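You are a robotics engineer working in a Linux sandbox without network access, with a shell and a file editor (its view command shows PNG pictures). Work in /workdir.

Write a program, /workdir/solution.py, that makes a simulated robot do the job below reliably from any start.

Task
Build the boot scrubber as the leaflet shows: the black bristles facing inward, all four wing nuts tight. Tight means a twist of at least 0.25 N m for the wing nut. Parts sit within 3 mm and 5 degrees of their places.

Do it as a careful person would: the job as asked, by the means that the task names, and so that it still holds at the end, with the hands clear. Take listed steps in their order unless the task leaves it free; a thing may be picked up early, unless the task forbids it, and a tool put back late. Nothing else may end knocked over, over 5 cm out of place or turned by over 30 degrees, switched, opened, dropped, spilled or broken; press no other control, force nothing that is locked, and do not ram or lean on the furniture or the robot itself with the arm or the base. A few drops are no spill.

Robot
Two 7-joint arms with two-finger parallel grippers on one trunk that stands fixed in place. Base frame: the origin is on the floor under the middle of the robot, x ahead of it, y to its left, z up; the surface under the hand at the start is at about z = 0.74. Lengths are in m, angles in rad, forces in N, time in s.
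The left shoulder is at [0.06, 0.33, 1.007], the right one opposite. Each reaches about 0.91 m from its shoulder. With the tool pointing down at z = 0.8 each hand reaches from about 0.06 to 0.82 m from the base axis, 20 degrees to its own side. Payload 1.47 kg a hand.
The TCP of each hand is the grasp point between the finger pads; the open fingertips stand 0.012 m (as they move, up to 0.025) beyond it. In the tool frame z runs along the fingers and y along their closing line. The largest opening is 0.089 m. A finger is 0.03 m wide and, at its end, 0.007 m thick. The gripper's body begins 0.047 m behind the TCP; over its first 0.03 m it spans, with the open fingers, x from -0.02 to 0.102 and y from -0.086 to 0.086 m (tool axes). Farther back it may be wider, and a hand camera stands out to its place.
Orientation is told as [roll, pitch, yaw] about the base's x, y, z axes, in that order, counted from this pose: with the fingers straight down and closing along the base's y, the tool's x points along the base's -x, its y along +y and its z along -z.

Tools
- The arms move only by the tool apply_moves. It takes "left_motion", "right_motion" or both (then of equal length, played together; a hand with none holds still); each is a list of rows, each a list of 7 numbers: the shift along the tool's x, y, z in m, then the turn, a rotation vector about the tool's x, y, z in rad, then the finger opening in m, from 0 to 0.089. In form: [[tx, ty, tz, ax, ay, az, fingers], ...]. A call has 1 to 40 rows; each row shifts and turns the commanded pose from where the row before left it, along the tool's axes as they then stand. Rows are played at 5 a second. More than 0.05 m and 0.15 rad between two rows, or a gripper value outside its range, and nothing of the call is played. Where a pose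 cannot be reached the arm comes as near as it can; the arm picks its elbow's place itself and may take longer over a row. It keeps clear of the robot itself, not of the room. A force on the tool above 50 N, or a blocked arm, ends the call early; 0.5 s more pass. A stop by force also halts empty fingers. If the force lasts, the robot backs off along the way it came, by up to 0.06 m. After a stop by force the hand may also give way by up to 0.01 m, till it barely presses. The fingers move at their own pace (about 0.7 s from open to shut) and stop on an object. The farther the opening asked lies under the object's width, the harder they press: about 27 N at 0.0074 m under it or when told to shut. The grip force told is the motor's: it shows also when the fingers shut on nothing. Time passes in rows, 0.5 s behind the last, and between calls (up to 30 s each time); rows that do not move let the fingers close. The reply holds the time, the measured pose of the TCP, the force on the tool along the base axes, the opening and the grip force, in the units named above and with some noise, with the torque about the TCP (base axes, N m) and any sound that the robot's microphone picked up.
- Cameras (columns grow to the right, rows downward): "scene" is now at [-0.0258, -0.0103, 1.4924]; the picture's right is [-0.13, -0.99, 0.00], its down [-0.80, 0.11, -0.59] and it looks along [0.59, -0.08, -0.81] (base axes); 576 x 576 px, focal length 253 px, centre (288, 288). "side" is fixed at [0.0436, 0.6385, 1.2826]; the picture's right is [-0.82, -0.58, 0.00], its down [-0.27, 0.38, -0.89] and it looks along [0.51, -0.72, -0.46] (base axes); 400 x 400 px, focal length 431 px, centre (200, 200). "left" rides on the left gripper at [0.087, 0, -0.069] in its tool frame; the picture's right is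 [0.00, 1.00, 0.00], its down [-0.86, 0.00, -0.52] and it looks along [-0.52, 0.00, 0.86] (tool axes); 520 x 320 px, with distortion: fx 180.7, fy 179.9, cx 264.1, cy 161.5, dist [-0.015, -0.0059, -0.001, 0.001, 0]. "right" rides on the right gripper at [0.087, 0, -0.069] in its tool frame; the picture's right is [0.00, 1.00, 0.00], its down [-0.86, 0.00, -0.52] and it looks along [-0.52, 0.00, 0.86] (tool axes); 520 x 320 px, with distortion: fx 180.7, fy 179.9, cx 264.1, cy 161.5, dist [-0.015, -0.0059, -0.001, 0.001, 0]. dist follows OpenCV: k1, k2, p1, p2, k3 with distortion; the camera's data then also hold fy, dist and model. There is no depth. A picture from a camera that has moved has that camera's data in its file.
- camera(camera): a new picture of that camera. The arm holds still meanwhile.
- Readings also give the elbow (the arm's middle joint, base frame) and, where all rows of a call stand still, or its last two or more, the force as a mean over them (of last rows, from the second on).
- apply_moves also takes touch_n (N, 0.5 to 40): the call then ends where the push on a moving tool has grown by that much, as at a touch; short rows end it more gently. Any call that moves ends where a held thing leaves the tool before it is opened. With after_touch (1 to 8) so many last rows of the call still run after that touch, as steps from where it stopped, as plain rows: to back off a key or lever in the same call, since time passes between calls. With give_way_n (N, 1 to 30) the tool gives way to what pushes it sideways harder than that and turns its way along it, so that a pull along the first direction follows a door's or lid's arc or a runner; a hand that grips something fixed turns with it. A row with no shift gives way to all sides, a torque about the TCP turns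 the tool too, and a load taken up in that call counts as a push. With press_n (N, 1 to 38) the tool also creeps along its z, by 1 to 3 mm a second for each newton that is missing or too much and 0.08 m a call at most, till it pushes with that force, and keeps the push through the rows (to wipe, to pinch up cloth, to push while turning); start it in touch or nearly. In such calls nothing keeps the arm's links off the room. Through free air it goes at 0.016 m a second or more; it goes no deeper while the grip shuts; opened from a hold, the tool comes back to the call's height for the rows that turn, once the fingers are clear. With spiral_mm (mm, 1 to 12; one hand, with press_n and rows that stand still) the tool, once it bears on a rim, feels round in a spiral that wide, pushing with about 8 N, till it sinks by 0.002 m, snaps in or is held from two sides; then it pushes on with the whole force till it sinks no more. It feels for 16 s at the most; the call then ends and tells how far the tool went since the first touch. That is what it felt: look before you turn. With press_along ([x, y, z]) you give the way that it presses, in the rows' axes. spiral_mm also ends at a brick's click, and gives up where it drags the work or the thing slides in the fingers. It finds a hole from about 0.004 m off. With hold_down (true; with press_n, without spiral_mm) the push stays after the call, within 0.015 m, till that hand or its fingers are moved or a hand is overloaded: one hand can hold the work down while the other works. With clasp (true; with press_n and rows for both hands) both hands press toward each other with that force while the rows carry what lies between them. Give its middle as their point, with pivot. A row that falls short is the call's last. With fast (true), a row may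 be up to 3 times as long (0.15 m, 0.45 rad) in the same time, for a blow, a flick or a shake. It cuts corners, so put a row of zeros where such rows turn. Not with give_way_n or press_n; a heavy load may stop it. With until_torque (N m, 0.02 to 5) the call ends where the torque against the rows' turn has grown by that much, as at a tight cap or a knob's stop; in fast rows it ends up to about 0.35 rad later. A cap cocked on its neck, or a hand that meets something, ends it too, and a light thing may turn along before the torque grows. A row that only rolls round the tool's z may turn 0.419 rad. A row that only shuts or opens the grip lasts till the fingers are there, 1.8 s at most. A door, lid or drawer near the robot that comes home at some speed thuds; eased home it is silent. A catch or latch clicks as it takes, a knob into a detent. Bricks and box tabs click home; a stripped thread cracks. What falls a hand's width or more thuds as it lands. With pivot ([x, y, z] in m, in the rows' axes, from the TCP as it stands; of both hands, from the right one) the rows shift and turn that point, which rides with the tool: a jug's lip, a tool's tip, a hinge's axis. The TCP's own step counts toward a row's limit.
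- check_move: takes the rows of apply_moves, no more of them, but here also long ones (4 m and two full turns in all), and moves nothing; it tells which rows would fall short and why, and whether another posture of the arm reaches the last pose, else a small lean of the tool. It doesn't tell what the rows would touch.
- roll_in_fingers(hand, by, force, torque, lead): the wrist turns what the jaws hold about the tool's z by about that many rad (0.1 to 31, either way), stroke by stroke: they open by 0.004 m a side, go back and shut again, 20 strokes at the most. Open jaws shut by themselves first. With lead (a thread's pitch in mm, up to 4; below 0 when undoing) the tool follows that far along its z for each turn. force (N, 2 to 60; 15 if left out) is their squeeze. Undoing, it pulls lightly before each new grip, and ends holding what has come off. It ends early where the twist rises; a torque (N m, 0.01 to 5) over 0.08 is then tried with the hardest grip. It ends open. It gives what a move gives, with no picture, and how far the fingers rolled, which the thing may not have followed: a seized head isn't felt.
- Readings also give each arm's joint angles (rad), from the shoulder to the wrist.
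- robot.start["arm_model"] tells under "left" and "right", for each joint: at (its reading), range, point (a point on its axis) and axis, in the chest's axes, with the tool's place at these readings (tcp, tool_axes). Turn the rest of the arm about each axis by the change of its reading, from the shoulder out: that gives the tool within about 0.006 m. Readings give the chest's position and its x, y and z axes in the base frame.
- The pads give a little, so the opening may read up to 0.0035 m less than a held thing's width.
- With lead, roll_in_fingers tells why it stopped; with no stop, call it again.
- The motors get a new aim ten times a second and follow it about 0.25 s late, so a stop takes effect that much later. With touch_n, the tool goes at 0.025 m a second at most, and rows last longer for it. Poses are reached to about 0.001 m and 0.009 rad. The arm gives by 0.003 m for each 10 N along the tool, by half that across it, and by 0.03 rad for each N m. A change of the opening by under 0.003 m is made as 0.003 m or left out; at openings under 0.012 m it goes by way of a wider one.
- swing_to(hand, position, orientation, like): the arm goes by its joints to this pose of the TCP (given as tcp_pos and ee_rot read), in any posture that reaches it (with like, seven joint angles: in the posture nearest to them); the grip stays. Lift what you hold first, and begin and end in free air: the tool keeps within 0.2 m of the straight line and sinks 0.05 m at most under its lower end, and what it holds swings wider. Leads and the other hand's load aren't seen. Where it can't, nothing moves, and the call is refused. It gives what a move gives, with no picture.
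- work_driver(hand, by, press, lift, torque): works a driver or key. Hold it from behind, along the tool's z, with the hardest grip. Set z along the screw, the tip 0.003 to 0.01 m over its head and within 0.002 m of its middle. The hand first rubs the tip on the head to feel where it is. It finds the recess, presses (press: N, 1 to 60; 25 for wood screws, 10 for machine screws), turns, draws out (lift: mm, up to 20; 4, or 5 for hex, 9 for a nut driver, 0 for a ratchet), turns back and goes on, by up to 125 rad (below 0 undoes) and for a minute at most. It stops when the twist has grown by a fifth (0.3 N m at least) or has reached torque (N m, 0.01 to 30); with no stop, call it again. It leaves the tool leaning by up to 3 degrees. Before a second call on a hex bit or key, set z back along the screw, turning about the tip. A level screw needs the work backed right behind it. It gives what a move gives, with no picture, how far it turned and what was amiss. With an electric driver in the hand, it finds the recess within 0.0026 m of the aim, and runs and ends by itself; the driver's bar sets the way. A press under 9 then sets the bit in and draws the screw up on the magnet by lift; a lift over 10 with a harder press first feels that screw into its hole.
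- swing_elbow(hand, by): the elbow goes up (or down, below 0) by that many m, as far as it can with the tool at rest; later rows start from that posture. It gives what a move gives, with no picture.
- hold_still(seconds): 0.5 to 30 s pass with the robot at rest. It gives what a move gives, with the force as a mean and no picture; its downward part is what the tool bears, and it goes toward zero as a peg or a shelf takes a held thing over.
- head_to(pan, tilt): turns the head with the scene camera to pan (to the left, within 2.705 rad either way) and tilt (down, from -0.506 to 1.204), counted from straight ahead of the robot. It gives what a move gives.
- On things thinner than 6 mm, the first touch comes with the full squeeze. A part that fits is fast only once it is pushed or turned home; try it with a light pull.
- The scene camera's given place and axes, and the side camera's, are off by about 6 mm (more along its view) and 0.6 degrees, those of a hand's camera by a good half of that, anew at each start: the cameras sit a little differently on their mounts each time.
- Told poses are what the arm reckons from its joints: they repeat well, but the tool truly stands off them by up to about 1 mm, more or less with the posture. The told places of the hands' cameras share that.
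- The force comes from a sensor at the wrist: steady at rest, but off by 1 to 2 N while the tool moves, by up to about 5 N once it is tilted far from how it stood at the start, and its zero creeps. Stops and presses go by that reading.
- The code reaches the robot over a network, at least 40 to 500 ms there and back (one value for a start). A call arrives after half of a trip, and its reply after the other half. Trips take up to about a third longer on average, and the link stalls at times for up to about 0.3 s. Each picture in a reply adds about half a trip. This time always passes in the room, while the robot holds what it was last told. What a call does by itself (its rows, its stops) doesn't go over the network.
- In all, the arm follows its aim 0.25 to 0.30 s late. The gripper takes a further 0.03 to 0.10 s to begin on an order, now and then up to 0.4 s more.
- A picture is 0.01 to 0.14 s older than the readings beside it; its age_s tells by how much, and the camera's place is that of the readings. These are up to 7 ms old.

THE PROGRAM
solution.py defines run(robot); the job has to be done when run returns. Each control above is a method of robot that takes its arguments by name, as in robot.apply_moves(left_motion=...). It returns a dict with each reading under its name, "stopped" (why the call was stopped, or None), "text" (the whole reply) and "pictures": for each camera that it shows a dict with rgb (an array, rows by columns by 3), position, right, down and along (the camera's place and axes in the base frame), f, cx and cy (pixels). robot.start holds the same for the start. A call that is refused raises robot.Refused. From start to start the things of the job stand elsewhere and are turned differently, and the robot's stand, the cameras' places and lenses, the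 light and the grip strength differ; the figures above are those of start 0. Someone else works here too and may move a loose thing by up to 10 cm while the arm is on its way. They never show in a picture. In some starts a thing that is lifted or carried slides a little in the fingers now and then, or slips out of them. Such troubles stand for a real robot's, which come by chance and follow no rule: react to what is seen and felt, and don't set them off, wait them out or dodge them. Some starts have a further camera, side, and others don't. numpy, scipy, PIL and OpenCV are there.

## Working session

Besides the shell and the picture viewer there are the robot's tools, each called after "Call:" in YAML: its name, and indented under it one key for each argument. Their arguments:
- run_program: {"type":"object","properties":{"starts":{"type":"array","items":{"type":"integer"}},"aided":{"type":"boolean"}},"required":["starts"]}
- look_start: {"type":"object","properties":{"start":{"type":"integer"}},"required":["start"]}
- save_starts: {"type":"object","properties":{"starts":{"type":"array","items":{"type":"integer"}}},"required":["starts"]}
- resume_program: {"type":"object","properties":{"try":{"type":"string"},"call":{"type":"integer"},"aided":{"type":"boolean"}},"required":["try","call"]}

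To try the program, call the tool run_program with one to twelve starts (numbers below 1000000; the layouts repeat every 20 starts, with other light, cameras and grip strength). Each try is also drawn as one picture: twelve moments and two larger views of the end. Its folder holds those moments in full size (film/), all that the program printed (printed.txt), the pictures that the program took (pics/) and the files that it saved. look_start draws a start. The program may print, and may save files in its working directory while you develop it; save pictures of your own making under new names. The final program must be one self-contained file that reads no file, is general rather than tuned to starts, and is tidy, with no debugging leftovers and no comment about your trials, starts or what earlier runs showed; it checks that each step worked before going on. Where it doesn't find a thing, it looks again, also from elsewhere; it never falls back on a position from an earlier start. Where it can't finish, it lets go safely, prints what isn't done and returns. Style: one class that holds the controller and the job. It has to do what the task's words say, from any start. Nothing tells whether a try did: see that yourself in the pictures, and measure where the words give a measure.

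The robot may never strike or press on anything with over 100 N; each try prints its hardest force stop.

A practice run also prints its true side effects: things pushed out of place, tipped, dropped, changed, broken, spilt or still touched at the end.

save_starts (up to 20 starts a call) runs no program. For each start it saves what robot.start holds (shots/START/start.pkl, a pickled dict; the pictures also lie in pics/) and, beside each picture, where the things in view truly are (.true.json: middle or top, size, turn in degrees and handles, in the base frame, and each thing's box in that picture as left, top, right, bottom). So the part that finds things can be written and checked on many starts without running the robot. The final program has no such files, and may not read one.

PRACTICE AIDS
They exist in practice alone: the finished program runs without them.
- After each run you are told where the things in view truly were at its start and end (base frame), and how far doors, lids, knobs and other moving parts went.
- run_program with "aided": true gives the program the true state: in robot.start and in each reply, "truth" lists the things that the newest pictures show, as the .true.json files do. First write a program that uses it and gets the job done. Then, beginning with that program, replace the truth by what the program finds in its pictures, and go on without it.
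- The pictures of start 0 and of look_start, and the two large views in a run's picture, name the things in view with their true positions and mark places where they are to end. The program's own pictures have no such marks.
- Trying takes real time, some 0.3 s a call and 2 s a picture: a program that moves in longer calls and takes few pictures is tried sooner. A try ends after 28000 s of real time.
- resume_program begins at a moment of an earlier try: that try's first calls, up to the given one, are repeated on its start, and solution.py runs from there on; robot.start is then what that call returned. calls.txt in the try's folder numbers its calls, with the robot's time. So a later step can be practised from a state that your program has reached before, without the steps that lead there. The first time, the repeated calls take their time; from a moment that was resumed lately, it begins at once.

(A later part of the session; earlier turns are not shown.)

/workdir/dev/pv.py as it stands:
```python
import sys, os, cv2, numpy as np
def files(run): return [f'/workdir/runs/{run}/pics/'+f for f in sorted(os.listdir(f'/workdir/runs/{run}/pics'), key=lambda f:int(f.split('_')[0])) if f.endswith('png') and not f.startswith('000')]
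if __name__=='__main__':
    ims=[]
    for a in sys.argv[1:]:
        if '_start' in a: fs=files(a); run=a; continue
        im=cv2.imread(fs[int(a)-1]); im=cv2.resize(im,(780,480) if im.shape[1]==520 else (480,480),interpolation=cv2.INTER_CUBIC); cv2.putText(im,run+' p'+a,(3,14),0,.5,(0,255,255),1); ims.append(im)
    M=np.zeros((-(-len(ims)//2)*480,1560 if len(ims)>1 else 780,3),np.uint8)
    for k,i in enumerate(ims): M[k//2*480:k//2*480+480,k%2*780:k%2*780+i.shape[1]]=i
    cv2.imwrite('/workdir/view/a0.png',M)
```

```bash
cd /workdir/dev; sed -n 581,900p src/50_job.py; cat x8.py; cat devtail.py
```

```text
    def spanner_point(self, seat):
        """Where the TCP is while the fingers turn the nut on that stud."""
        return (self.frame.place @ PARTS["wing nut"].seats[seat][0])[:3, 3] + UP * (0.006 - THREAD + fingertip(SPANNER))

    def stroke_end(self, hand, seat, cloud):
        """The wrist's twist at the end of a tightening half turn on that stud, if the hand can make one."""
        point = self.spanner_point(seat)
        if strain(hand, upright_tool(hand, point + UP * 0.02, 3)) == np.inf:
            return None
        tall = cloud[cloud[:, 2] > point[2] + 0.01]
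        twists = 0.3 + np.arange(14) * np.pi / 8
        costs = [crowding(upright_tool(hand, point, twist), CLEAR, tall) for twist in twists]
        cost, low = min((max(costs[k:k + 9]) + 0.1 * abs(k - 3), twists[k]) for k in range(6))
        return low + np.pi * (hand == "right") if cost < np.inf else None

    # ------------------------------------------------------------ handling

    def pick(self, thing, plan):
        """Takes the thing as planned and lifts it. Tells whether it is held, and how is known."""
        hand, grasp = plan.hand, plan.grasp
        relative = inverse(thing.place) @ grasp.tool
        top = carry(inverse(grasp.tool) @ thing.place, SHAPES[thing.kind].corners)[:, 2].min()
        back = pose((0, 0, top - fingertip(grasp.opening) - 0.018))
        self.take_turn(hand)
        if not (self.travel(hand, within_reach(hand, grasp.tool @ back), grasp.opening)
                and self.track(thing, [self.look(hand)])):
            return False
        goal = thing.place @ relative
        near = goal @ pose((0, 0, back[2, 3] + 0.012))
        self.glide(hand, near, grasp.opening, touch_n=6)
        self.settle(hand, near, grasp.opening)
        growth = fingertip(grasp.width) - fingertip(grasp.opening)      # the fingers get longer as they shut
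        if grasp.low:
            touched = self.glide(hand, goal @ pose((0, 0, growth + 0.004)), grasp.opening, 0.005, touch_n=4)
        else:
            touched = self.glide(hand, goal, grasp.opening, 0.01, touch_n=6)
        short = (inverse(self.tool(hand)) @ goal)[2, 3]
        astray = np.abs(thing.place[2, :3]).max() < 0.985 and thing.kind != "wing nut"
        if touched and short > max(0.004, (grasp.bite - 0.01) * astray):
            self.glide(hand, within_reach(hand, goal @ back), grasp.opening)
            return False
        if grasp.low or touched and astray:
            goal = goal @ pose((0, 0, -0.0006 - max(short + growth, 0)))
        self.settle(hand, goal, grasp.opening)
        self.fingers(hand, 0)
        thing.hold, thing.width = inverse(self.tool(hand)) @ thing.place if astray else grasp.hold, grasp.width
        thing.taken_at = None if astray or np.linalg.norm(middle_of(thing) - middle_of(self.frame)) < 0.14 else goal
        scooped = grasp.axis is None and self.width(hand) > 0.003
        if scooped or abs(self.width(hand) - grasp.width) < 0.004 + 0.2 * grasp.width * astray:
            thing.width = self.width(hand)
            self.glide(hand, within_reach(hand, shifted(self.tool(hand), UP * 0.02)), 0, 0.008)
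            if self.width(hand) > 0.003 if scooped else self.measure_hold(hand, thing, self.look(hand)):
                return True
            if self.width(hand) > 0.002:
                self.glide(hand, goal, 0, 0.008, touch_n=5)
        self.let_go(hand, thing, grasp.opening)
        return False

    def let_go(self, hand, thing, opening):
        """Opens the fingers and draws them back along their length, clear of the thing."""
        self.fingers(hand, opening)
        tool = self.tool(hand)
        top = carry(inverse(tool) @ thing.place, SHAPES[thing.kind].corners)[:, 2].min()
        self.glide(hand, tool @ pose((0, 0, np.clip(top - fingertip(opening) - 0.008, -0.06, -0.01))), opening, 0.012)
        thing.hold = None

    def still_held(self, hand, thing):
        """Notes where the held thing is now. If it has slipped out, notes where it fell and tells so."""
        thing.place = self.tool(hand) @ thing.hold
        if self.width(hand) < thing.width - 0.003:
            self.fingers(hand, 0)
        if self.width(hand) < 0.002:
            thing.place = shifted(thing.place, UP * (TABLE - thing.place[2, 3]))
            thing.hold = None
        return thing.hold is not None

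    def way_round(self, hand, thing, goal):
        """Stops that lead a nut round the frame, where it could be fetched again if it fell."""
        start, back, twist = self.tool(hand), inverse(self.frame.place), arm_terms(hand, goal).twist
        posts = [within_reach(hand, upright_tool(hand, carry(self.frame.place, np.array([x, y, 0.17])), twist))
                 for x in (-0.145, 0.125) for y in (-0.135, 0.135)]
        posts = [post for post in posts if crowding(post, thing.width, self.cloud(thing)) < 0.5]

        def cost(stops):
            corners = carry(back, np.array([start, *stops, goal])[:, :3, 3])[:, :2]
            inside = (abs(np.linspace(corners[:-1], corners[1:], 40) + (0.01, 0)) < (0.12, 0.1)).all(2).mean(0)
            lengths = np.linalg.norm(np.diff(corners, axis=0), axis=1)
            margins = [min(inside_bench(self.bench, stop[:3, 3]), spare_reach(stop[:3, 3])) for stop in stops]
            return lengths @ (1 + 8 * inside) + 3 * sum(max(0.11 - margin, 0) for margin in margins)

        return min((stops for count in range(3) for stops in itertools.permutations(posts, count)), key=cost)

    def carry_to(self, hand, thing, goal):
        """Takes the held thing to where the tool is at that pose. Tells whether it got there, still held."""
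        for stop in [*(self.way_round(hand, thing, goal) if thing.kind == "wing nut" else ()), goal]:
            arrived = self.travel(hand, within_reach(hand, stop), 0, thing)
            if not self.still_held(hand, thing):
                return False
        return arrived

    def set_down(self, hand, thing, goal):
        """Brings the held thing to where the tool is at that pose, lowers it until it stands and lets go."""
        if self.carry_to(hand, thing, shifted(goal, UP * 0.035)):
            self.glide(hand, shifted(goal, UP * 0.012), 0, 0.005, touch_n=4)
            self.sink(hand, self.tool(hand)[2, 3] - goal[2, 3] + 0.002, 4)
            if self.still_held(hand, thing):
                self.let_go(hand, thing, self.width(hand) + PARTS[thing.kind].slack)

    def pass_on(self, thing, plan):
        """Holds the part out to the other hand. Gives that hand's plan, if it has got the part and can mount it."""
        giver, taker, taking = plan.hand, OTHER[plan.hand], plan.onward
        if not self.carry_to(giver, thing, plan.poses[-1]) or not self.measure_hold(giver, thing, self.look(giver)):
            return None
        goal = thing.place @ inverse(taking.hold)
        self.travel(taker, goal @ pose((0, 0, -0.08)), taking.opening)
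        self.glide(taker, goal, taking.opening, 0.008, touch_n=5)
        if gap(self.tool(taker), goal)[0] < 0.004:
            self.fingers(taker, 0)
        taken = abs(self.width(taker) - taking.width) < 0.004
        free, opening = (giver, plan.grasp.opening) if taken else (taker, taking.opening)
        self.fingers(free, opening)
        self.glide(free, self.tool(free) @ pose((0, 0, -0.08)), opening)
        self.park(free)
        if not taken:
            return None
        thing.hand, thing.hold, thing.width = taker, taking.hold, self.width(taker)
        thing.taken_at, seating = None, self.seatings(thing)(taker, taking)
        return Record(**vars(seating), hand=taker) if seating and self.can_follow(taker, seating.poses) else None

    def sink(self, hand, depth, force):
        """Lowers what the hand holds straight down, slowly, until it meets that force."""
        start, depths = self.tool(hand), np.arange(0.001, max(depth, 0) + 0.0015, 0.001)
        self.follow(hand, [shifted(start, -UP * z) for z in depths], 0, touch_n=force)

    def wiggle(self, hand):
        """Leans lightly on what the held part has met and stirs it, so that it slips off a rim."""
        start, steps = self.tool(hand), np.arange(1, 27)
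        radii = np.minimum(0.0004 + 0.00006 * steps, 0.0006 * (26 - steps))
        poses = [pose(start[:3, 3] + radius * spin(UP * 0.8 * k)[0] - UP * min(0.0003 * k, 0.001 + 0.00004 * k),
                      spin(UP * 8 * radius * np.sin(1.3 * k)) @ start[:3, :3]) for k, radius in zip(steps, radii)]
        self.follow(hand, poses, 0, touch_n=15)

    def lower(self, hand, goal):
        """Lowers the held part toward the goal, wiggling where it catches. Gives the height that is left."""
        last = np.inf
        while True:
            self.sink(hand, self.tool(hand)[2, 3] - goal[2, 3] + 0.001, 4)
            height = self.tool(hand)[2, 3] - goal[2, 3]
            if height < 0.002 or height > last - 0.004 or self.width(hand) < 0.002:
                return height
            self.wiggle(hand)
            last = height

    def insert(self, thing, plan):
        """Puts the held part on its seat, looking at part and frame before each try. Tells whether it went on."""
        hand, part = plan.hand, PARTS[thing.kind]
        height = part.entry + 0.003
        over = self.frame.place @ shifted(plan.local, UP * (height + 0.03))
        if not self.carry_to(hand, thing, over @ inverse(thing.hold)):
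            return False
        for attempt in range(7):
            view = self.look(hand)
            if not self.still_held(hand, thing) or not self.measure_hold(hand, thing, view):
                return False
            self.frame_sure = self.track_frame([view])
            if not self.frame_sure:
                return False
            aside = pose(0.0007 * np.sqrt(max(attempt - 2, 0)) * spin(UP * 2.4 * attempt)[0])
            goal = self.frame.place @ plan.local @ aside @ inverse(thing.hold)
            if not attempt:
                self.glide(hand, shifted(goal, UP * (height + 0.003)), 0, 0.008, touch_n=5)
                continue
            self.glide(hand, shifted(goal, UP * height), 0)
            height = self.lower(hand, goal)
            if height < part.home:
                return self.still_held(hand, thing)
            height = min(height + 0.006, part.entry + 0.003)
            self.glide(hand, shifted(self.tool(hand), UP * 0.007), 0)
        return False

    def seat_of(self, thing):
        """The free seat that the thing sits on, if any."""
        for seat in self.free_seats(thing.kind):
            for local in PARTS[thing.kind].seats[seat]:
                off = inverse(self.frame.place @ local) @ thing.place
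                if thing.kind == "wing nut":
                    fits = -THREAD - 0.003 < off[2, 3] < 0.003 and tilt(off) < 0.2 and np.hypot(*off[:2, 3]) < 0.004
                else:
                    fits = -0.006 < off[2, 3] < 0.003 - 0.065 * abs(off[2, 0]) and gap(off, np.eye(4))[1] < 0.09
                if fits and abs(off[0, 3]) < 0.012 and abs(off[1, 3]) < 0.005:
                    return seat
        return None

    def twist_felt(self, hand):
        return self.call("hold_still", seconds=0.5)[hand + "_wrist_torque"][2]

    def turn(self, hand, angle, step, opening, **options):
        count = int(abs(angle) / step) + 1
        return self.play(hand, [[0, 0, 0, 0, 0, angle / count, opening]] * count, **options)

    def tighten(self, hand, thing):
        """Runs the nut down its stud in half turns, the fingers as a spanner on its wings. Gives the twist reached."""
        end = self.stroke_end(hand, thing.seat, self.cloud(thing))
        point = self.spanner_point(thing.seat)

        def to_go():
            return SIDE[hand] * (arm_terms(hand, self.tool(hand)).twist - end)

        level = upright_tool(hand, point, end)
        left = (np.arctan2(*thing.place[1::-1, 0]) - np.arctan2(*level[1::-1, 0])) % np.pi
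        start = upright_tool(hand, point, end + SIDE[hand] * left)
        self.take_turn(hand)
        self.travel(hand, shifted(start, UP * 0.03), CLEAR)
        self.glide(hand, start, CLEAR, 0.008, touch_n=5)
        twist = 0.0
        for stroke in range(20):
            self.settle(hand, upright_tool(hand, point, end + SIDE[hand] * to_go()), CLEAR)
            zero = self.readings[hand + "_wrist_torque"][2]
            self.fingers(hand, SPANNER)
            if twist > 0.15 or self.turn(hand, to_go(), 0.39 if stroke < 10 else 0.08, SPANNER, until_torque=0.12):
                for _ in range(30):
                    twist = self.twist_felt(hand) - zero
                    if twist >= TIGHT or to_go() < -0.2:
                        break
                    self.turn(hand, 0.04, 0.05, SPANNER)
            self.fingers(hand, CLEAR)
            if twist >= TIGHT:
                break
            if to_go() < 0.1:
                self.turn(hand, -np.pi, 0.4, CLEAR)
        thing.place = self.tool(hand) @ flat(0, 0, 0.006 + fingertip(SPANNER), -0.55) @ FLIP
        self.glide(hand, within_reach(hand, shifted(self.tool(hand), UP * 0.03)), CLEAR)
        return twist

    # ------------------------------------------------------------ the job

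    def mount(self, kind):
        """Puts one more part of that kind in its place."""
        thing, given_up = None, 0
        for _ in range(40):
            thing = self.find(kind, thing)
            if not self.frame_sure:
                self.find_frame()
            thing.seat = self.seat_of(thing)
            if thing.seat is not None and (kind != "wing nut" or self.fasten(thing)):
                return
            plan = self.plan_move(thing)
            if not plan:
                self.ruled_out.append(middle_of(thing))
                self.forget([thing])
                thing, given_up = None, given_up + 1
                if given_up == 6:
                    raise RuntimeError(f"a {kind} lies where no hand can take it")
                continue
            thing.hand, self.last_seen = plan.hand, middle_of(thing)
            if not self.pick(thing, plan):
                self.misses.append(plan.grasp.tool)
                thing.failures += 1
                continue
            thing.failures = 0
            plan = self.pass_on(thing, plan) if plan.onward else plan
            if plan and plan.seat is None:
                self.set_down(plan.hand, thing, plan.poses[-1])
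            elif plan and self.insert(thing, plan):
                self.let_go(plan.hand, thing, thing.width + PARTS[kind].slack)
            self.put_back(thing)
        raise RuntimeError(f"a {kind} would not go into its place")

    def put_back(self, thing):
        """Frees the hand: puts its part where it came from or, if that was no good place, down in the open."""
        if thing.hold is not None and thing.taken_at is not None:
            self.set_down(thing.hand, thing, thing.taken_at)
        if thing.hold is not None and (landing := self.landings(thing)(thing.hand, thing)):
            self.set_down(thing.hand, thing, landing.poses[-1])
        if thing.hold is not None:
            self.sink(thing.hand, carry(thing.place, SHAPES[thing.kind].corners)[:, 2].min() - TABLE, 4)
            self.let_go(thing.hand, thing, thing.width + PARTS[thing.kind].slack)

    def fasten(self, thing):
        """Tightens a nut and looks whether it has come down on the brush. Tells whether it is tight."""
        seat, cloud = thing.seat, self.cloud(thing)
        hands = [hand for hand in (thing.hand, *SIDE) if hand and self.serves(hand, thing.kind, seat, cloud)]
        if not hands:
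            raise RuntimeError("a wing nut is out of reach")
        for _ in range(3):
            tight = self.tighten(hands[0], thing) >= TIGHT
            thing.seat, run_down = None, thing.place
            seen = self.inspect(thing, hands[0]) and self.seat_of(thing) == seat
            high = seen and thing.place[2, 3] > run_down[2, 3] + 0.7 * THREAD
            if not tight and (high or not seen):
                return False
            thing.seat, thing.place = seat, thing.place if seen else run_down
            if tight and not high:
                return True
        self.undone.append("a wing nut does not both come down on its brush and get tight")
        return True

    def work(self):
        try:
            self.survey()
            for kind in PARTS:
                while self.free_seats(kind):
                    self.mount(kind)
        except (RuntimeError, self.robot.Refused) as trouble:
            left = ", ".join(f"{len(self.free_seats(kind))} x {kind}" for kind in PARTS if self.free_seats(kind))
            self.undone += [str(trouble), f"still to be mounted: {left}"]
            for thing in self.things:
                self.put_back(thing)
        print(f"Not finished: {'; '.join(self.undone)}." if self.undone else "The boot scrubber is built.")
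        for hand in SIDE:
            self.park(hand)


def run(robot):
    Scrubber(robot).work()

class _Done(Exception): pass
def _TEST(job):
    job.survey()
    for kind in list(PARTS)[:3]:
        while job.free_seats(kind): job.mount(kind)
    rng=np.random.default_rng(int(abs(job.frame.place[0,3])*1e6)); S=Record(n=0,last=None,lost=0)
    def ins(thing,plan):
        if S.last is not None:
            _say('RESULT',S.n,'recovered' if thing is S.last else 'OTHER'); S.lost+=thing is not S.last
        if S.n>=9 or S.lost>=3: raise _Done()
        hand=plan.hand; S.n+=1; S.last=thing
        while True:
            u=rng.random(); sx,sy=rng.choice([-1,1],2)
            if u<0.25: p=(rng.uniform(-0.14,0.11),sy*rng.uniform(0.14,0.165),0.15)
            elif u<0.5: p=(-0.0125+sx*rng.uniform(0.115,0.14),rng.uniform(-0.15,0.15),0.15)
            elif u<0.85: p=(sx*0.065+rng.normal()*0.006,sy*0.105+rng.normal()*0.008,0.165)
            else: p=(rng.uniform(-0.08,0.08),rng.uniform(-0.08,0.08),0.16)
            tool=upright_tool(hand,carry(job.frame.place,np.array(p)),rng.uniform(1,5))
            if strain(hand,tool)<2 and inside_bench(job.bench,tool[:3,3])>0.04 and crowding(tool,0.07,job.cloud(thing))<0.5: break
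        job.travel(hand,tool,0,thing)
        if job.still_held(hand,thing): job.fingers(hand,0.07); job.fingers(hand,0); job.still_held(hand,thing)
        _say('DROP',S.n,np.round(np.array(p)*1e3))
        return False
    job.insert=ins
    def searches(kind):
        job.spot([job.look_at_bench()],[kind]*2); yield
    job.searches=searches
    for k in range(4):
        try: job.mount('wing nut')
        except _Done: break
        except RuntimeError as e:
            _say('FAILED',e)
            if 'no loose' in str(e): break
    for t in job.things: job.put_back(t)
    for h in SIDE: job.park(h)


# ======== development logging
import pickle as _pk, time as _tm, traceback as _tb
np.set_printoptions(precision=4, suppress=True, linewidth=200)
_LOG = open('log.txt', 'w', buffering=1); _REC = []; _S = Record(depth=0, n=0, pics=0, truth={}, t=0)
def _say(*a): print(f'{_S.n:4d} p{_S.pics:3d} {_S.t:6.0f}', ' ' * _S.depth, *a, file=_LOG)
def _short(x):
    if isinstance(x, np.ndarray) and x.shape == (4, 4): return f'<{x[0,3]:.4f} {x[1,3]:.4f} {x[2,3]:.4f} y{np.degrees(np.arctan2(x[1,0],x[0,0])):.1f} t{np.degrees(tilt(x)):.1f}>'
    if isinstance(x, Record):
        if hasattr(x, 'grasp'): g = x.grasp; return f'plan({x.hand} c{x.cost:.1f} seat{getattr(x,"seat","-")} ax{g.axis} w{g.width:.3f} op{g.opening:.3f} gc{g.cost:.1f} {_short(g.tool)} tw{arm_terms(x.hand,g.tool).twist:.1f} -> {_short(x.poses[-1])} tw{arm_terms(x.hand,x.poses[-1]).twist:.1f})'
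        if hasattr(x, 'kind'): return x.kind + _short(x.place)
        if hasattr(x, 'rgb'): return 'view'
    if isinstance(x, (list, tuple)): return '[' + ' '.join(_short(i) for i in x[:6]) + ']'
    if isinstance(x, dict): return ''
    if isinstance(x, float): return f'{x:.4f}'
    return str(x)
class _Proxy:
    def __init__(self, robot): self._r = robot; self.start = robot.start; self.Refused = robot.Refused
    def __getattr__(self, name):
        f = getattr(self._r, name)
        def g(**k):
            _S.n += 1
            try: r = f(**k)
            except self.Refused as e: _say('REFUSED', name, e); _REC.append((name, k, str(e))); raise
            _S.t = r.get('t', _S.t); c = {a: b for a, b in r.items() if a != 'pictures'}
            c['pictures'] = {a: {**b, 'rgb': None} for a, b in (r.get('pictures') or {}).items()}; c['text'] = c.get('text', '')[:400]
            _S.pics += len(c['pictures']); _REC.append((name, k, c))
            if r.get('stopped'): _say('STOP', r['stopped'][:150], {a: b for a, b in k.items() if 'motion' not in a})
            if name == 'check_move' and 'short' in r['text']: _say('CHECK', r['text'][:200].replace('\n', ' '))
            for line in r.get('text', '').split('\n'):
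                if 'sound' in line.lower() or 'heard' in line.lower(): _say('SOUND', line[:150])
            for q in r:
                if 'leant' in q or ('out of reach' in q and name == 'apply_moves'): _say('ARM', q[:60], str(r[q])[:110]); 'leant' in q and print(_S.n, q)
            if name in ('swing_elbow', 'swing_to'): _say('  ', name, k['hand'], r[k['hand'] + '_joint angles'], r[k['hand'] + '_elbow'])
            if r.get('truth'): _S.truth = r['truth']
            return r
        return g
_CASED = ('measure_hold', 'track_frame', 'track', 'recognise', 'measure_frame', 'mount', 'tighten', 'insert', 'plan_detour', 'plan_scoop'); _CASES = []
def _lean(x):
    if isinstance(x, Record):
        if hasattr(x, 'rgb'): return Record(pic=x.pic, name=x.name, tool=x.screens[0][1] if x.screens else None, width=x.width)
        return Record(**{q: _lean(w) for q, w in vars(x).items()})
    if isinstance(x, (list, tuple)): return [_lean(i) for i in x]
    if isinstance(x, dict): return {q: _lean(w) for q, w in x.items()}
    return x.copy() if isinstance(x, np.ndarray) else x
_look = Scrubber.look
def _l(self, camera):
    v = _look(self, camera); v.pic = _S.pics; v.width = self.width(camera) if camera in SIDE else 0; return v
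Scrubber.look = _l
def _wrap(name):
    f = getattr(Scrubber, name)
    def g(self, *a, **k):
        if name in _HEAD: _say('>', name, *map(_short, a))
        _S.depth += 1; t0 = _tm.process_time()
        if name in _CASED: case = dict(name=name, n=_S.n, args=_lean(a), things=_lean(self.things), corr=_lean(self.corrections), read={q: w for q, w in self.readings.items() if q not in ('pictures', 'text', 'truth', 'arm_model')}, bench=self.bench, truth=_S.truth); _CASES.append(case)
        try: r = f(self, *a, **k)
        finally: _S.depth -= 1
        extra = ''
        if name in _CASED: case.update(result=_lean(r), after=_lean(a))
        for x in a:
            if isinstance(x, Record) and hasattr(x, 'kind'):
                extra += ' ' + _short(x) + (' hold' + _short(FLIP @ x.hold) if getattr(x, 'hold', None) is not None else '')
                c = [o for o in _S.truth if o['name'] == x.kind]
                if c and name in ('inspect', 'track', 'measure_hold'):
                    o = min(c, key=lambda o: np.linalg.norm(middle_of(x) - o['centre'])); extra += f' ERR{((middle_of(x) - o["centre"]) * 1e3).round(1)} tt{o["tilt"]}'
        if name in ('survey', 'spot'): extra = ' '.join(_short(t) for t in self.things) if name == 'survey' else _short(self.things[-1:])
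        if name in ('track_frame', 'measure_frame'): extra = _short(self.frame) + (str(self.corrections[a[0]]) if name == 'measure_frame' else '')
        _say(name, '=', _short(r), extra, f'cpu{_tm.process_time() - t0:.1f}')
        return r
    setattr(Scrubber, name, g)
_HEAD = ('mount', 'pick', 'insert', 'relay', 'tighten', 'pass_on')
for _n in ('survey', 'measure_frame', 'recognise', 'inspect', 'track', 'measure_hold', 'track_frame', 'plan_mounting', 'plan_detour', 'plan_scoop', 'fasten', 'carry_to', 'seat_of', 'spot', 'lower', 'twist_felt', 'set_down') + _HEAD:
    if hasattr(Scrubber, _n): _wrap(_n)
_fit = fit_edges
def fit_edges(*a, **k):
    r = _fit(*a, **k); _S.sup = getattr(_S, 'sup', []) + [round(float(r[1]), 2)]; return r
_say0 = _say
def _say(*a):
    sup = getattr(_S, 'sup', []); _S.sup = []; _say0(*a, *(['sup', sup[:8], len(sup)] if sup else []))
_play = Scrubber.play
def _p(self, hand, rows, **o):
    r = _play(self, hand, rows, **o)
    if o: _say('  play', len(rows), o, 'z%.4f' % self.tool(hand)[2, 3], 'w%.4f' % self.width(hand), 'F', self.readings[hand + '_force'], 'T', self.readings[hand + '_wrist_torque'], 'tw%.2f' % arm_terms(hand, self.tool(hand)).twist)
    return r
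Scrubber.play = _p
def run(robot):
    job = Scrubber(_Proxy(robot))
    try: _TEST(job) if '_TEST' in globals() else job.work()
    except Exception: _say(_tb.format_exc()); print(_tb.format_exc()[-600:])
    _say('END', [(t.kind, t.seat) for t in job.things if t.seat is not None])
    if not globals().get('_REPLAY'): _pk.dump(({**robot.start, 'pictures': None}, _REC, _CASES), open('rec.pkl', 'wb'))
```

```bash
cd /workdir/dev; python t_top.py 023 2>&1 | tail -40; grep -n "STOP" ../runs/023_start101/log.txt | grep -v "touch\|until_torque" | head; cat lr.sh
```

```text
23-110 518 t124/124 z12 axNone c0.9 gc0.7 lean0>0  [0.0412] OK -> 124 1.1 0.2 -0.5
23-110 537 t124/124 z12 axNone c0.9 gc0.7 lean0>0  [0.0412] OK -> 124 1.4 -0.4 0.1
23-110 554 t125/124 z12 axNone c0.9 gc0.7 lean0>0  [0.0412] OK -> 124 1.3 0.3 0.2
23-110 571 t124/124 z12 axNone c0.9 gc0.7 lean0>0  [0.0412] OK -> 90 1.8 0.5 0.5
23-110 585 t95/90 z9 ax0 c5.2 gc0.5 lean12>55  [0.0408] OK -> 0 0.6 -1.2 -0.8
23-110 654 t93/90 z9 ax0 c4.1 gc0.5 lean12>53  [0.0408] OK -> 0 0.8 -0. -0.
23-112 202 t91/90 z10 axNone c3.1 gc2.0 lean0>0  [0.0211] OK -> 90 0.1 0.5 0.7
23-112 219 t94/90 z10 ax0 c4.1 gc0.3 lean0>65  [0.0407] OK -> 0 0.5 0.2 0.1
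23-112 260 t95/90 z102 ax0 c4.7 gc0.5 lean12>54  [0.0411] OK -> 0 0.4 0.4 -0.2
23-112 379 t90/90 z9 ax0 c3.5 gc0.2 lean12>64  [0.0407] OK -> 0 0.1 -1.1 -0.3
23-112 465 t91/90 z9 ax0 c4.4 gc0.5 lean12>65  [0.0411] OK -> 0 -0.7 -0.2 0.4
23-118 216 t89/90 z22 axNone c11.1 gc4.5 lean14>14  [] FAIL -> 90 1.9 0.3 0.8
23-118 233 t87/90 z22 axNone c11.1 gc4.1 lean29>29  [] FAIL -> 90 1.7 2.5 0.9
23-118 293 t94/90 z10 axNone c3.0 gc2.6 lean0>0  [0.0204] OK -> 90 -0.1 -0.5 0.1
23-118 313 t93/90 z11 ax0 c4.0 gc0.5 lean12>52  [0.0412] OK -> 0 0.9 -1.3 0.9
23-118 353 t22/21 z4 ax0 c6.2 gc1.7 lean0>22  [] FAIL -> 21 1.5 -0.6 0.8
23-118 369 t23/21 z3 axNone c5.3 gc3.0 lean0>0  [0.0179] OK -> 0 0.3 -0.9 -0.6
23-118 455 t68/70 z8 ax0 c10.5 gc1.3 lean23>61  [] FAIL -> 70 0.1 0.1 0.5
23-118 469 t69/70 z8 axNone c5.9 gc1.5 lean29>29  [0.0] FAIL -> 62 0.4 -1. -0.2
23-118 483 t63/62 z8 ax0 c7.8 gc0.9 lean12>59 track [] FAIL -> 62 0.8 -0.5 0.1
23-118 491 t64/62 z9 axNone c5.4 gc1.2 lean29>29  [0.0] FAIL -> 62 1. -1.5 0.1
23-118 506 t62/62 z8 ax0 c9.7 gc1.3 lean23>55  [] FAIL -> 63 0.4 -0.3 0.9
23-118 517 t67/63 z6 axNone c6.4 gc1.4 lean29>29  [0.0] FAIL -> 83 0.4 0.5 -1.1
23-118 569 t126/124 z12 axNone c0.8 gc0.6 lean0>0  [0.0412] OK -> 124 0.6 -0.9 -0.3
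23-118 588 t127/124 z14 axNone c0.8 gc0.6 lean0>0  [0.0412] OK -> 124 0.6 -0.3 0.7
23-118 606 t131/124 z15 axNone c0.7 gc0.5 lean0>0  [0.0412] OK -> 124 0.3 -1.7 0.1
23-118 623 t129/124 z13 axNone c0.7 gc0.5 lean0>0  [0.0412] OK -> 124 0.1 -2. -0.5
23-118 640 t130/124 z14 axNone c0.7 gc0.5 lean0>0  [0.0412] OK -> 124 -0.2 -1.1 0.
23-118 659 t131/124 z14 axNone c0.6 gc0.4 lean0>0  [0.0412] OK -> 124 1.1 -1.6 0.1
23-118 677 t118/124 z12 axNone c1.0 gc0.7 lean0>0  [0.0412] OK -> 124 0.2 -1.1 -1.
23-118 694 t128/124 z14 axNone c0.7 gc0.5 lean0>0  [0.0412] OK -> 124 -0.1 -1. -0.2
23-118 711 t119/124 z13 axNone c1.0 gc0.7 lean0>0  [0.0412] OK -> 124 1. -1.7 -0.7
23-118 728 t132/124 z15 axNone c0.7 gc0.5 lean0>0  [0.0412] OK -> 124 0.3 -0.8 1.
23-118 745 t120/124 z12 axNone c0.9 gc0.7 lean0>0  [0.0412] OK -> 124 0.3 -1.7 -0.8
23-118 762 t118/124 z13 axNone c0.9 gc0.7 lean0>0  [0.0412] OK -> 124 0. -1.6 -0.6
23-118 779 t131/124 z14 axNone c0.8 gc0.5 lean0>0  [0.0412] OK -> 124 0.2 -1.3 -0.4
23-118 796 t131/124 z14 axNone c0.7 gc0.5 lean0>0  [0.0412] OK -> 124 -0.1 -1.3 0.3
23-118 813 t131/124 z15 axNone c0.7 gc0.5 lean0>0  [0.0412] OK -> 124 0.4 -0.8 1.2
23-118 831 t129/124 z14 axNone c0.8 gc0.5 lean0>0  [0.0412] OK -> 124 0.5 -1.5 0.3
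23-118 848 t120/124 z12 axNone c0.9 gc0.7 lean0>0  [0.0412] OK -> 0 0.7 -1.2 -0.8
30:  48 p 16     99     STOP stopped in row 8 (right hand): the held thing left the tool; the commanded pose is now the measured one {}
131: 144 p 44    281     STOP stopped in row 7 (right hand): the held thing left the tool; the commanded pose is now the measured one {}
183: 190 p 56    384     STOP stopped in row 16 (left hand): the held thing left the tool; the commanded pose is now the measured one {}
253: 271 p 74    536     STOP stopped in row 6 (left hand): the held thing left the tool; the commanded pose is now the measured one {}
267: 284 p 77    562    STOP stopped in row 1 (left hand): the force on the tool passed its limit at 50 N (the readings are from after the stop); the commanded pose is now the mea {}
407: 422 p101    799     STOP stopped in row 4 (left hand): the held thing left the tool; the commanded pose is now the measured one {}
535: 563 p129   1074     STOP stopped in row 9 (left hand): the held thing left the tool; the commanded pose is now the measured one {}
# lr.sh RUN FROM TO [width]: brief log
awk -v a=$2 -v b=$3 '$1>=a && $1<=b' /workdir/runs/$1/log.txt | grep -v "STOP\|plan_mounting = plan\|plan_detour = plan\|> insert\| play \|swing_elbow\|swing_to\|carry_to = True\|pick = True\|recognise = <\|track = True\|spot =\|frame = True\|survey\|TRUTH\|CURVE\|seat_of = None\|twist_felt" | sed 's/ cpu[0-9.]*//; s/sole brush/SO/g; s/side brush/SI/g; s/wing nut/N/g; s/mud bar/B/g; s/0\.\([0-9]\{3\}\)[0-9]/.\1/g; s/\.[0-9]\([ >]\)/\1/g; s/  */ /g; s/ sup .*//; s/> pick [A-Z]*<[^>]*>/PICK/; s/measure_hold/mh/; s/ = True//' | cut -c1-${4:-170}
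```

```bash
cd /workdir/dev; sh lr.sh 023_start118 545 625 220 | grep -v CHECK; echo; sh lr.sh 023_start101 236 300 220 | grep -v CHECK; cat t_sc9.py; cat cases.py
```

```text
 545 p141 1171 DROP 7 [ 109. -122. 150.]
 549 p143 1179 inspect N<.708 -.076 .761 y10 t179> ERR[ 72 -36 -9.9] tt90
 549 p143 1179 plan_mounting = None N<.708 -.076 .761 y10 t179>
 550 p143 1179 PICK plan(right c14 seatNone ax1 w0.018 op0.032 gc1 <.708 -.076 .775 y10 t179> tw3 -> <.692 -.164 .774 y150 t140> tw0.6)
 557 p145 1189 mh N<.710 -.076 .782 y9 t179> hold<-.000 .000 -.014 y-180 t179> ERR[ 1 -1 0.7] tt180
 563 p145 1209 set_down = None N<.697 -.154 .761 y150 t139>
 568 p147 1219 inspect N<.696 -.159 .752 y150 t125> ERR[ 0 -2. -1.6] tt124
 568 p147 1219 plan_mounting = None N<.696 -.159 .752 y150 t125>
 568 p147 1219 plan_detour = None N<.696 -.159 .752 y150 t125>
 569 p147 1219 plan_scoop = plan(right c0 seatNone axNone w0.018 op0.055 gc0 <.700 -.152 .764 y60 t180> tw2 -> <.650 -.200 .766 y60 t180> tw2.3) N<.696 -.159 .752 y150 t125>
 569 p147 1219 PICK plan(right c0 seatNone axNone w0.018 op0.055 gc0 <.700 -.152 .764 y60 t180> tw2 -> <.650 -.200 .766 y60 t180> tw2.3)
 583 p148 1245 set_down = None N<.645 -.207 .754 y150 t125>
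 587 p150 1251 inspect N<.646 -.207 .754 y150 t126> ERR[ 0 -1. 0.3] tt124
 587 p150 1251 plan_mounting = None N<.646 -.207 .754 y150 t126>
 587 p150 1251 plan_detour = None N<.646 -.207 .754 y150 t126>
 588 p150 1251 plan_scoop = plan(right c0 seatNone axNone w0.018 op0.055 gc0 <.650 -.200 .766 y60 t180> tw2 -> <.700 -.250 .766 y60 t180> tw2.2) N<.646 -.207 .754 y150 t126>
 588 p150 1251 PICK plan(right c0 seatNone axNone w0.018 op0.055 gc0 <.650 -.200 .766 y60 t180> tw2 -> <.700 -.250 .766 y60 t180> tw2.2)
 601 p151 1278 set_down = None N<.696 -.257 .755 y150 t126>
 605 p153 1284 inspect N<.696 -.257 .754 y150 t130> ERR[-0 -1 -0.2] tt124
 605 p153 1284 plan_mounting = None N<.696 -.257 .754 y150 t130>
 605 p153 1284 plan_detour = None N<.696 -.257 .754 y150 t130>
 606 p153 1284 plan_scoop = plan(right c0 seatNone axNone w0.018 op0.055 gc0 <.699 -.250 .764 y60 t180> tw2 -> <.649 -.300 .766 y60 t180> tw2.1) N<.696 -.257 .754 y150 t130>
 606 p153 1284 PICK plan(right c0 seatNone axNone w0.018 op0.055 gc0 <.699 -.250 .764 y60 t180> tw2 -> <.649 -.300 .766 y60 t180> tw2.1)
 618 p154 1311 set_down = None N<.647 -.307 .756 y150 t130>
 622 p156 1316 inspect N<.646 -.306 .753 y148 t128> ERR[-0 -1 -1.3] tt124
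 622 p156 1316 plan_mounting = None N<.646 -.306 .753 y148 t128>
 622 p156 1316 plan_detour = None N<.646 -.306 .753 y148 t128>
 623 p156 1316 plan_scoop = plan(right c0 seatNone axNone w0.018 op0.055 gc0 <.650 -.299 .764 y58 t180> tw2 -> <.699 -.250 .766 y58 t180> tw2.2) N<.646 -.306 .753 y148 t128>
 623 p156 1316 PICK plan(right c0 seatNone axNone w0.018 op0.055 gc0 <.650 -.299 .764 y58 t180> tw2 -> <.699 -.250 .766 y58 t180> tw2.2)

 236 p 68 476 DROP 1 [ 122. -105. 150.]
 240 p 70 481 inspect N<.645 .053 .738 y-115 t0> ERR[-1 -0 -2. ] tt0
 240 p 70 481 plan_mounting = None N<.645 .053 .738 y-115 t0>
 244 p 70 488 PICK plan(left c2 seatNone ax1 w0.008 op0.022 gc0 <.647 .056 .772 y64 t168> tw4 -> <.646 .123 .773 y-150 t168> tw0.9)
 255 p 71 508 pick = False N<.645 .050 .738 y-116 t0>
 259 p 73 517 inspect N<.647 .052 .739 y-116 t0> ERR[-0 -0 -1.1] tt0
 262 p 73 517 plan_scoop = plan(left c4 seatNone axNone w0.018 op0.032 gc3 <.650 .059 .765 y63 t180> tw4 -> <.653 .131 .766 y63 t180> tw4.6) N<.647 .052 .739 y-116 t0>
 262 p 73 517 PICK plan(left c4 seatNone axNone w0.018 op0.032 gc3 <.650 .059 .765 y63 t180> tw4 -> <.653 .131 .766 y63 t180> tw4.6)
 272 p 74 537 carry_to = False N<.646 .052 .740 y-117 t0>
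 272 p 74 537 set_down = None N<.646 .052 .740 y-117 t0>
 276 p 76 545 inspect N<.632 .057 .753 y-133 t124> ERR[-0. -0 -0.7] tt124
 276 p 76 545 plan_mounting = None N<.632 .057 .753 y-133 t124>
 276 p 76 545 plan_detour = None N<.632 .057 .753 y-133 t124>
 277 p 76 545 plan_scoop = plan(left c2 seatNone axNone w0.018 op0.048 gc1 <.623 .063 .765 y92 t180> tw5 -> <.622 .124 .766 y92 t180> tw5.1) N<.632 .057 .753 y-133 t124>
 277 p 76 545 PICK plan(left c2 seatNone axNone w0.018 op0.048 gc1 <.623 .063 .765 y92 t180> tw5 -> <.622 .124 .766 y92 t180> tw5.1)
 290 p 77 575 set_down = None N<.632 .119 .756 y-132 t124>
 294 p 79 581 inspect N<.629 .127 .752 y-88 t123> ERR[-0 0 -1. ] tt124
 294 p 79 581 plan_mounting = None N<.629 .127 .752 y-88 t123>
 294 p 79 581 plan_detour = None N<.629 .127 .752 y-88 t123>
 295 p 79 581 plan_scoop = plan(left c0 seatNone axNone w0.018 op0.055 gc0 <.620 .127 .765 y1 t180> tw3 -> <.575 .175 .766 y1 t180> tw3.5) N<.629 .127 .752 y-88 t123>
 295 p 79 581 PICK plan(left c0 seatNone axNone w0.018 op0.055 gc0 <.620 .127 .765 y1 t180> tw3 -> <.575 .175 .766 y1 t180> tw3.5)
from cases import *
import time
run='022_start89'; data=load(run)
for c in data[2]:
    if c['name']=='plan_detour' and 450<c['n']<830 and c['args'][0].kind=='wing nut':
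        job,(thing,)=restore(run,data,c)
        for t in job.things: t.failures=0
        job.take_turn=lambda h:None
        for nm in ('plan_detour','plan_scoop'):
            t0=time.time(); p=getattr(job,nm)(thing)
            print(c['n'],sh(thing.place),nm,p and (p.hand,round(p.cost,1),round(p.grasp.cost,1),round(p.grasp.opening,3),sh(p.grasp.tool),sh(p.poses[-1])),round(time.time()-t0,1))
        t0=time.time(); job.look_from=lambda h,t:t; print('   views',[ (round(arm_terms('left',t).twist,1),sh(t)) for t in job.look_round('left',thing,0.064)],round(time.time()-t0,2))
import pickle,sys,copy,numpy as np
sys.path.insert(0,'/workdir/dev')
import sol
from sol import *
from PIL import Image
import pv
np.set_printoptions(precision=4,suppress=True,linewidth=200)
class Fake:
    Refused=type('R',(Exception,),{})
    def __init__(s,st): s.start=st
    def check_move(s,**k): return {'text':''}
def load(run): return pickle.load(open(f'/workdir/runs/{run}/rec.pkl','rb'))
def view_of(run,rec,v,corr):
    pics=[(a,b) for n,k,r in rec if isinstance(r,dict) for a,b in r['pictures'].items()]
    name,p=pics[v.pic-1]; F=pv.files(run); p=dict(p,rgb=np.array(Image.open(F[v.pic-1+len(F)-len(pics)]).convert('RGB')))
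    w=make_view(name,p,corr[name])
    if v.tool is not None: mask_hand(w,v.tool,v.width)
    return w
def restore(run,data,c):
    st,rec,_=data; job=Scrubber(Fake(st)); job.readings=dict(c['read']); job.things=copy.deepcopy(c['things']); job.bench=c['bench']; job.corrections=c['corr']
    job.frame=next(t for t in job.things if t.kind=='frame'); job.frame_sure=True
    def fix(x):
        if isinstance(x,Record) and hasattr(x,'pic'): return view_of(run,rec,x,c['corr'])
        if isinstance(x,Record) and hasattr(x,'kind'): return next((t for t in job.things if t.kind==x.kind and np.allclose(t.place,x.place)),x)
        if isinstance(x,list): return [fix(i) for i in x]
        return x
    return job,fix(c['args'])
def sh(x): return 'None' if x is None else f'<{x[0,3]:.4f} {x[1,3]:.4f} {x[2,3]:.4f} y{np.degrees(np.arctan2(x[1,0],x[0,0])):.0f} t{np.degrees(tilt(x)):.0f}>'
```

```bash
cd /workdir/dev; python t_top.py 023 2>&1 | head -60; cat t_top.py
```

```text
23-100 240 t90/90 z8 ax0 c5.3 gc0.3 lean0>61  [0.0408] OK -> 0 -1.8 0. -0.8
23-100 480 t118/124 z14 axNone c2.5 gc1.2 lean0>0  [0.0232] OK -> 90 1. 0.8 0.3
23-100 498 t92/90 z9 ax0 c3.9 gc0.5 lean12>51  [0.0408] OK -> 0 0.3 0.4 -0.6
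23-101 277 t125/124 z13 axNone c2.2 gc1.7 lean0>0  [0.0228] OK -> 124 -0.8 -0.4 -1.8
23-101 295 t124/124 z13 axNone c0.9 gc0.7 lean0>0  [0.0412] OK -> 124 0.1 -0.2 -0.1
23-101 312 t124/124 z11 axNone c0.9 gc0.7 lean0>0  [0.0412] OK -> 124 -0.2 -0.2 -0.9
23-101 329 t124/124 z14 axNone c0.9 gc0.7 lean0>0  [0.0412] OK -> 124 0.4 -0.6 -0.1
23-101 346 t124/124 z13 axNone c0.9 gc0.7 lean0>0  [0.0412] OK -> 124 -0.1 -0.3 -0.3
23-101 363 t124/124 z13 axNone c0.9 gc0.7 lean0>0  [0.0412] OK -> 124 0.5 0. 0.
23-101 380 t124/124 z12 axNone c0.9 gc0.7 lean0>0  [0.0412] OK -> 124 -0.8 -0. -0.5
23-101 397 t124/124 z12 axNone c0.9 gc0.7 lean0>0  [0.0412] OK -> 124 0.5 -0.6 -0.2
23-101 414 t124/124 z13 axNone c0.9 gc0.7 lean0>0  [0.0412] OK -> 0 -0. -0.2 -0.2
23-101 447 t180/180 z22 ax1 c14.5 gc1.6 lean12>41  [0.018] OK -> 124 0.6 0.8 1.
23-101 465 t133/124 z17 axNone c0.7 gc0.5 lean0>0  [0.0412] OK -> 124 -0.4 3.2 0.9
23-101 483 t124/124 z14 axNone c0.9 gc0.7 lean0>0  [0.0412] OK -> 124 -0.8 -0.7 -0.2
23-101 500 t123/124 z12 axNone c0.8 gc0.6 lean0>0  [0.0412] OK -> 124 -0.1 0.3 -0.6
23-101 518 t119/124 z11 ax0 c9.7 gc0.7 lean0>29  [0.0412] OK -> 90 -1.3 0.1 -2.1
23-101 537 t95/90 z10 axNone c0.8 gc0.6 lean0>0  [0.0408] OK -> 90 -0.9 -0.2 -0.2
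23-101 554 t89/90 z9 ax0 c6.5 gc1.1 lean23>37  [0.0408] OK -> 0 -0.6 -0.1 0.1
23-101 586 t180/180 z21 ax0 c13.7 gc0.4 lean0>40  [0.0412] OK -> 90 -1. 0.1 0.1
23-101 605 t101/90 z12 axNone c0.7 gc0.5 lean0>0  [0.0408] OK -> 90 -0.2 0.1 0.6
23-101 623 t85/90 z7 ax0 c3.9 gc0.7 lean0>56  [0.0408] OK -> 0 0.3 1. -1.7
23-101 658 t105/90 z11 ax0 c7.9 gc0.9 lean12>65  [0.0408] OK -> 0 -2.5 0. -1.1
23-101 729 t124/124 z15 axNone c1.8 gc1.6 lean0>0  [0.0208] OK -> 124 -0.9 0.1 1.5
23-101 749 t124/124 z13 axNone c1.7 gc1.4 lean0>0  [0.0236] OK -> 90 -0.5 1.5 -0.7
23-101 768 t95/90 z10 ax0 c4.0 gc0.5 lean12>54  [0.0408] OK -> 0 -0. 0.4 -0.3
23-101 815 t90/90 z9 ax0 c3.8 gc0.5 lean12>64  [0.0412] OK -> 0 0.9 0.4 -0.1
23-103 249 t88/90 z8 ax0 c3.8 gc0.5 lean12>62  [0.0412] OK -> 0 0.2 0.3 -0.6
23-103 305 t180/0 z21 axNone c9.8 gc3.8 lean0>0 track [] FAIL -> 0 -1.7 -9. -0.9
23-106 219 t77/74 z37 axNone c6.3 gc2.9 lean0>0  [] FAIL -> 75 0. -0.2 0.1
23-106 230 t76/75 z38 axNone c5.7 gc2.3 lean0>0  [] FAIL -> 75 -0.3 -0.7 -0.2
23-106 242 t82/75 z38 axNone c6.0 gc2.2 lean0>0  [] FAIL -> 75 -0.2 -0.7 -0.1
23-106 254 t75/75 z39 axNone c6.3 gc3.3 lean0>0  [] FAIL -> 75 -0.2 0.1 0.
23-106 266 t76/75 z38 axNone c7.1 gc2.9 lean0>0  [] FAIL -> 75 0.3 0.5 -0.5
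23-106 346 t39/35 z0 ax1 c3.1 gc1.3 lean16>26  [0.018] FAIL -> 35 1.4 -0.8 -5.3
23-106 358 t35/35 z4 axNone c3.5 gc1.7 lean0>0  [0.022] OK -> 90 -0.8 -1.2 -0.9
23-106 373 t94/90 z18 ax0 c4.7 gc0.3 lean0>65  [0.0409] OK -> 0 -0.4 -0.1 -0.5
23-110 232 t87/90 z8 ax0 c5.0 gc0.5 lean12>46  [0.0412] OK -> 0 1.1 0.1 -1.
23-110 426 t95/90 z9 axNone c2.3 gc1.5 lean0>0  [0.0364] OK -> 124 -0.1 -1.2 -0.7
23-110 442 t102/124 z5 axNone c7.0 gc2.2 lean0>0 track [] FAIL -> 124 1.3 0.1 -5.3
23-110 449 t122/124 z12 axNone c7.0 gc2.2 lean0>0  [0.0412] OK -> 124 -1.2 -1.8 0.6
23-110 467 t121/124 z12 axNone c1.5 gc0.8 lean0>0  [0.0412] OK -> 124 0.4 -0.8 -0.3
23-110 484 t125/124 z13 axNone c0.9 gc0.7 lean0>0  [0.0412] OK -> 124 1.8 -0.7 -0.2
23-110 501 t123/124 z13 axNone c1.5 gc0.8 lean0>0  [0.0412] OK -> 124 0.6 -0.5 -0.
23-110 518 t124/124 z12 axNone c0.9 gc0.7 lean0>0  [0.0412] OK -> 124 1.1 0.2 -0.5
23-110 537 t124/124 z12 axNone c0.9 gc0.7 lean0>0  [0.0412] OK -> 124 1.4 -0.4 0.1
23-110 554 t125/124 z12 axNone c0.9 gc0.7 lean0>0  [0.0412] OK -> 124 1.3 0.3 0.2
23-110 571 t124/124 z12 axNone c0.9 gc0.7 lean0>0  [0.0412] OK -> 90 1.8 0.5 0.5
23-110 585 t95/90 z9 ax0 c5.2 gc0.5 lean12>55  [0.0408] OK -> 0 0.6 -1.2 -0.8
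23-110 654 t93/90 z9 ax0 c4.1 gc0.5 lean12>53  [0.0408] OK -> 0 0.8 -0. -0.
23-112 202 t91/90 z10 axNone c3.1 gc2.0 lean0>0  [0.0211] OK -> 90 0.1 0.5 0.7
23-112 219 t94/90 z10 ax0 c4.1 gc0.3 lean0>65  [0.0407] OK -> 0 0.5 0.2 0.1
23-112 260 t95/90 z102 ax0 c4.7 gc0.5 lean12>54  [0.0411] OK -> 0 0.4 0.4 -0.2
23-112 379 t90/90 z9 ax0 c3.5 gc0.2 lean12>64  [0.0407] OK -> 0 0.1 -1.1 -0.3
23-112 465 t91/90 z9 ax0 c4.4 gc0.5 lean12>65  [0.0411] OK -> 0 -0.7 -0.2 0.4
23-118 216 t89/90 z22 axNone c11.1 gc4.5 lean14>14  [] FAIL -> 90 1.9 0.3 0.8
23-118 233 t87/90 z22 axNone c11.1 gc4.1 lean29>29  [] FAIL -> 90 1.7 2.5 0.9
23-118 293 t94/90 z10 axNone c3.0 gc2.6 lean0>0  [0.0204] OK -> 90 -0.1 -0.5 0.1
23-118 313 t93/90 z11 ax0 c4.0 gc0.5 lean12>52  [0.0412] OK -> 0 0.9 -1.3 0.9
23-118 353 t22/21 z4 ax0 c6.2 gc1.7 lean0>22  [] FAIL -> 21 1.5 -0.6 0.8
import re,glob,sys,pickle,numpy as np
for f in sorted(sum([glob.glob(f'/workdir/runs/{p}*/log.txt') for p in sys.argv[1:]],[])):
    L=open(f).read().split('\n'); rec=None
    for i,l in enumerate(L):
        m=re.search(r'> pick wing nut<(\S+) (\S+) (\S+) y(\S+) t(\S+)> plan\((\w+) c(\S+) seat(\S+) ax(\S+) w(\S+) op(\S+) gc(\S+) <(\S+) (\S+) (\S+) y(\S+) t(\S+)> tw\S+ -> <\S+ \S+ \S+ y\S+ t(\S+)>',l)
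        if not m or float(m[5])<20: continue
        j=next(k for k in range(i,len(L)) if 'pick =' in L[k])
        tr=next((q for q in L[i:j] if 'track =' in q),''); e=re.search(r'ERR\[(.*?)\] tt(\d+)',tr)
        if e and np.linalg.norm([float(x) for x in e[1].split()])>12: continue
        rec=rec or pickle.load(open(f.replace('log.txt','rec.pkl'),'rb'))[1]
        a,b=int(l.split()[0]),int(L[j].split()[0]); h=m[6]
        ws=[r[h+'_width'] for n,k,r in rec[a:b] if n=='apply_moves' and k.get(h+'_motion')==[[0,0,0,0,0,0,0.0]]]
        nx=next((q for q in L[j:] if 'inspect =' in q),''); t2=re.search(r'tt(\d+)',nx)
        print(f.split('/')[3][1:].replace('_start','-'),a,f't{float(m[5]):.0f}/{e and e[2]} z{float(m[3])*1e3-740:.0f} ax{m[9]} c{m[7]} gc{m[12]} lean{180-float(m[17]):.0f}>{180-float(m[18]):.0f}','track' if 'False' in tr else '',ws,'OK' if 'True' in L[j] else 'FAIL','->',t2 and t2[1], e and ' '.join(e[1].split()))
```

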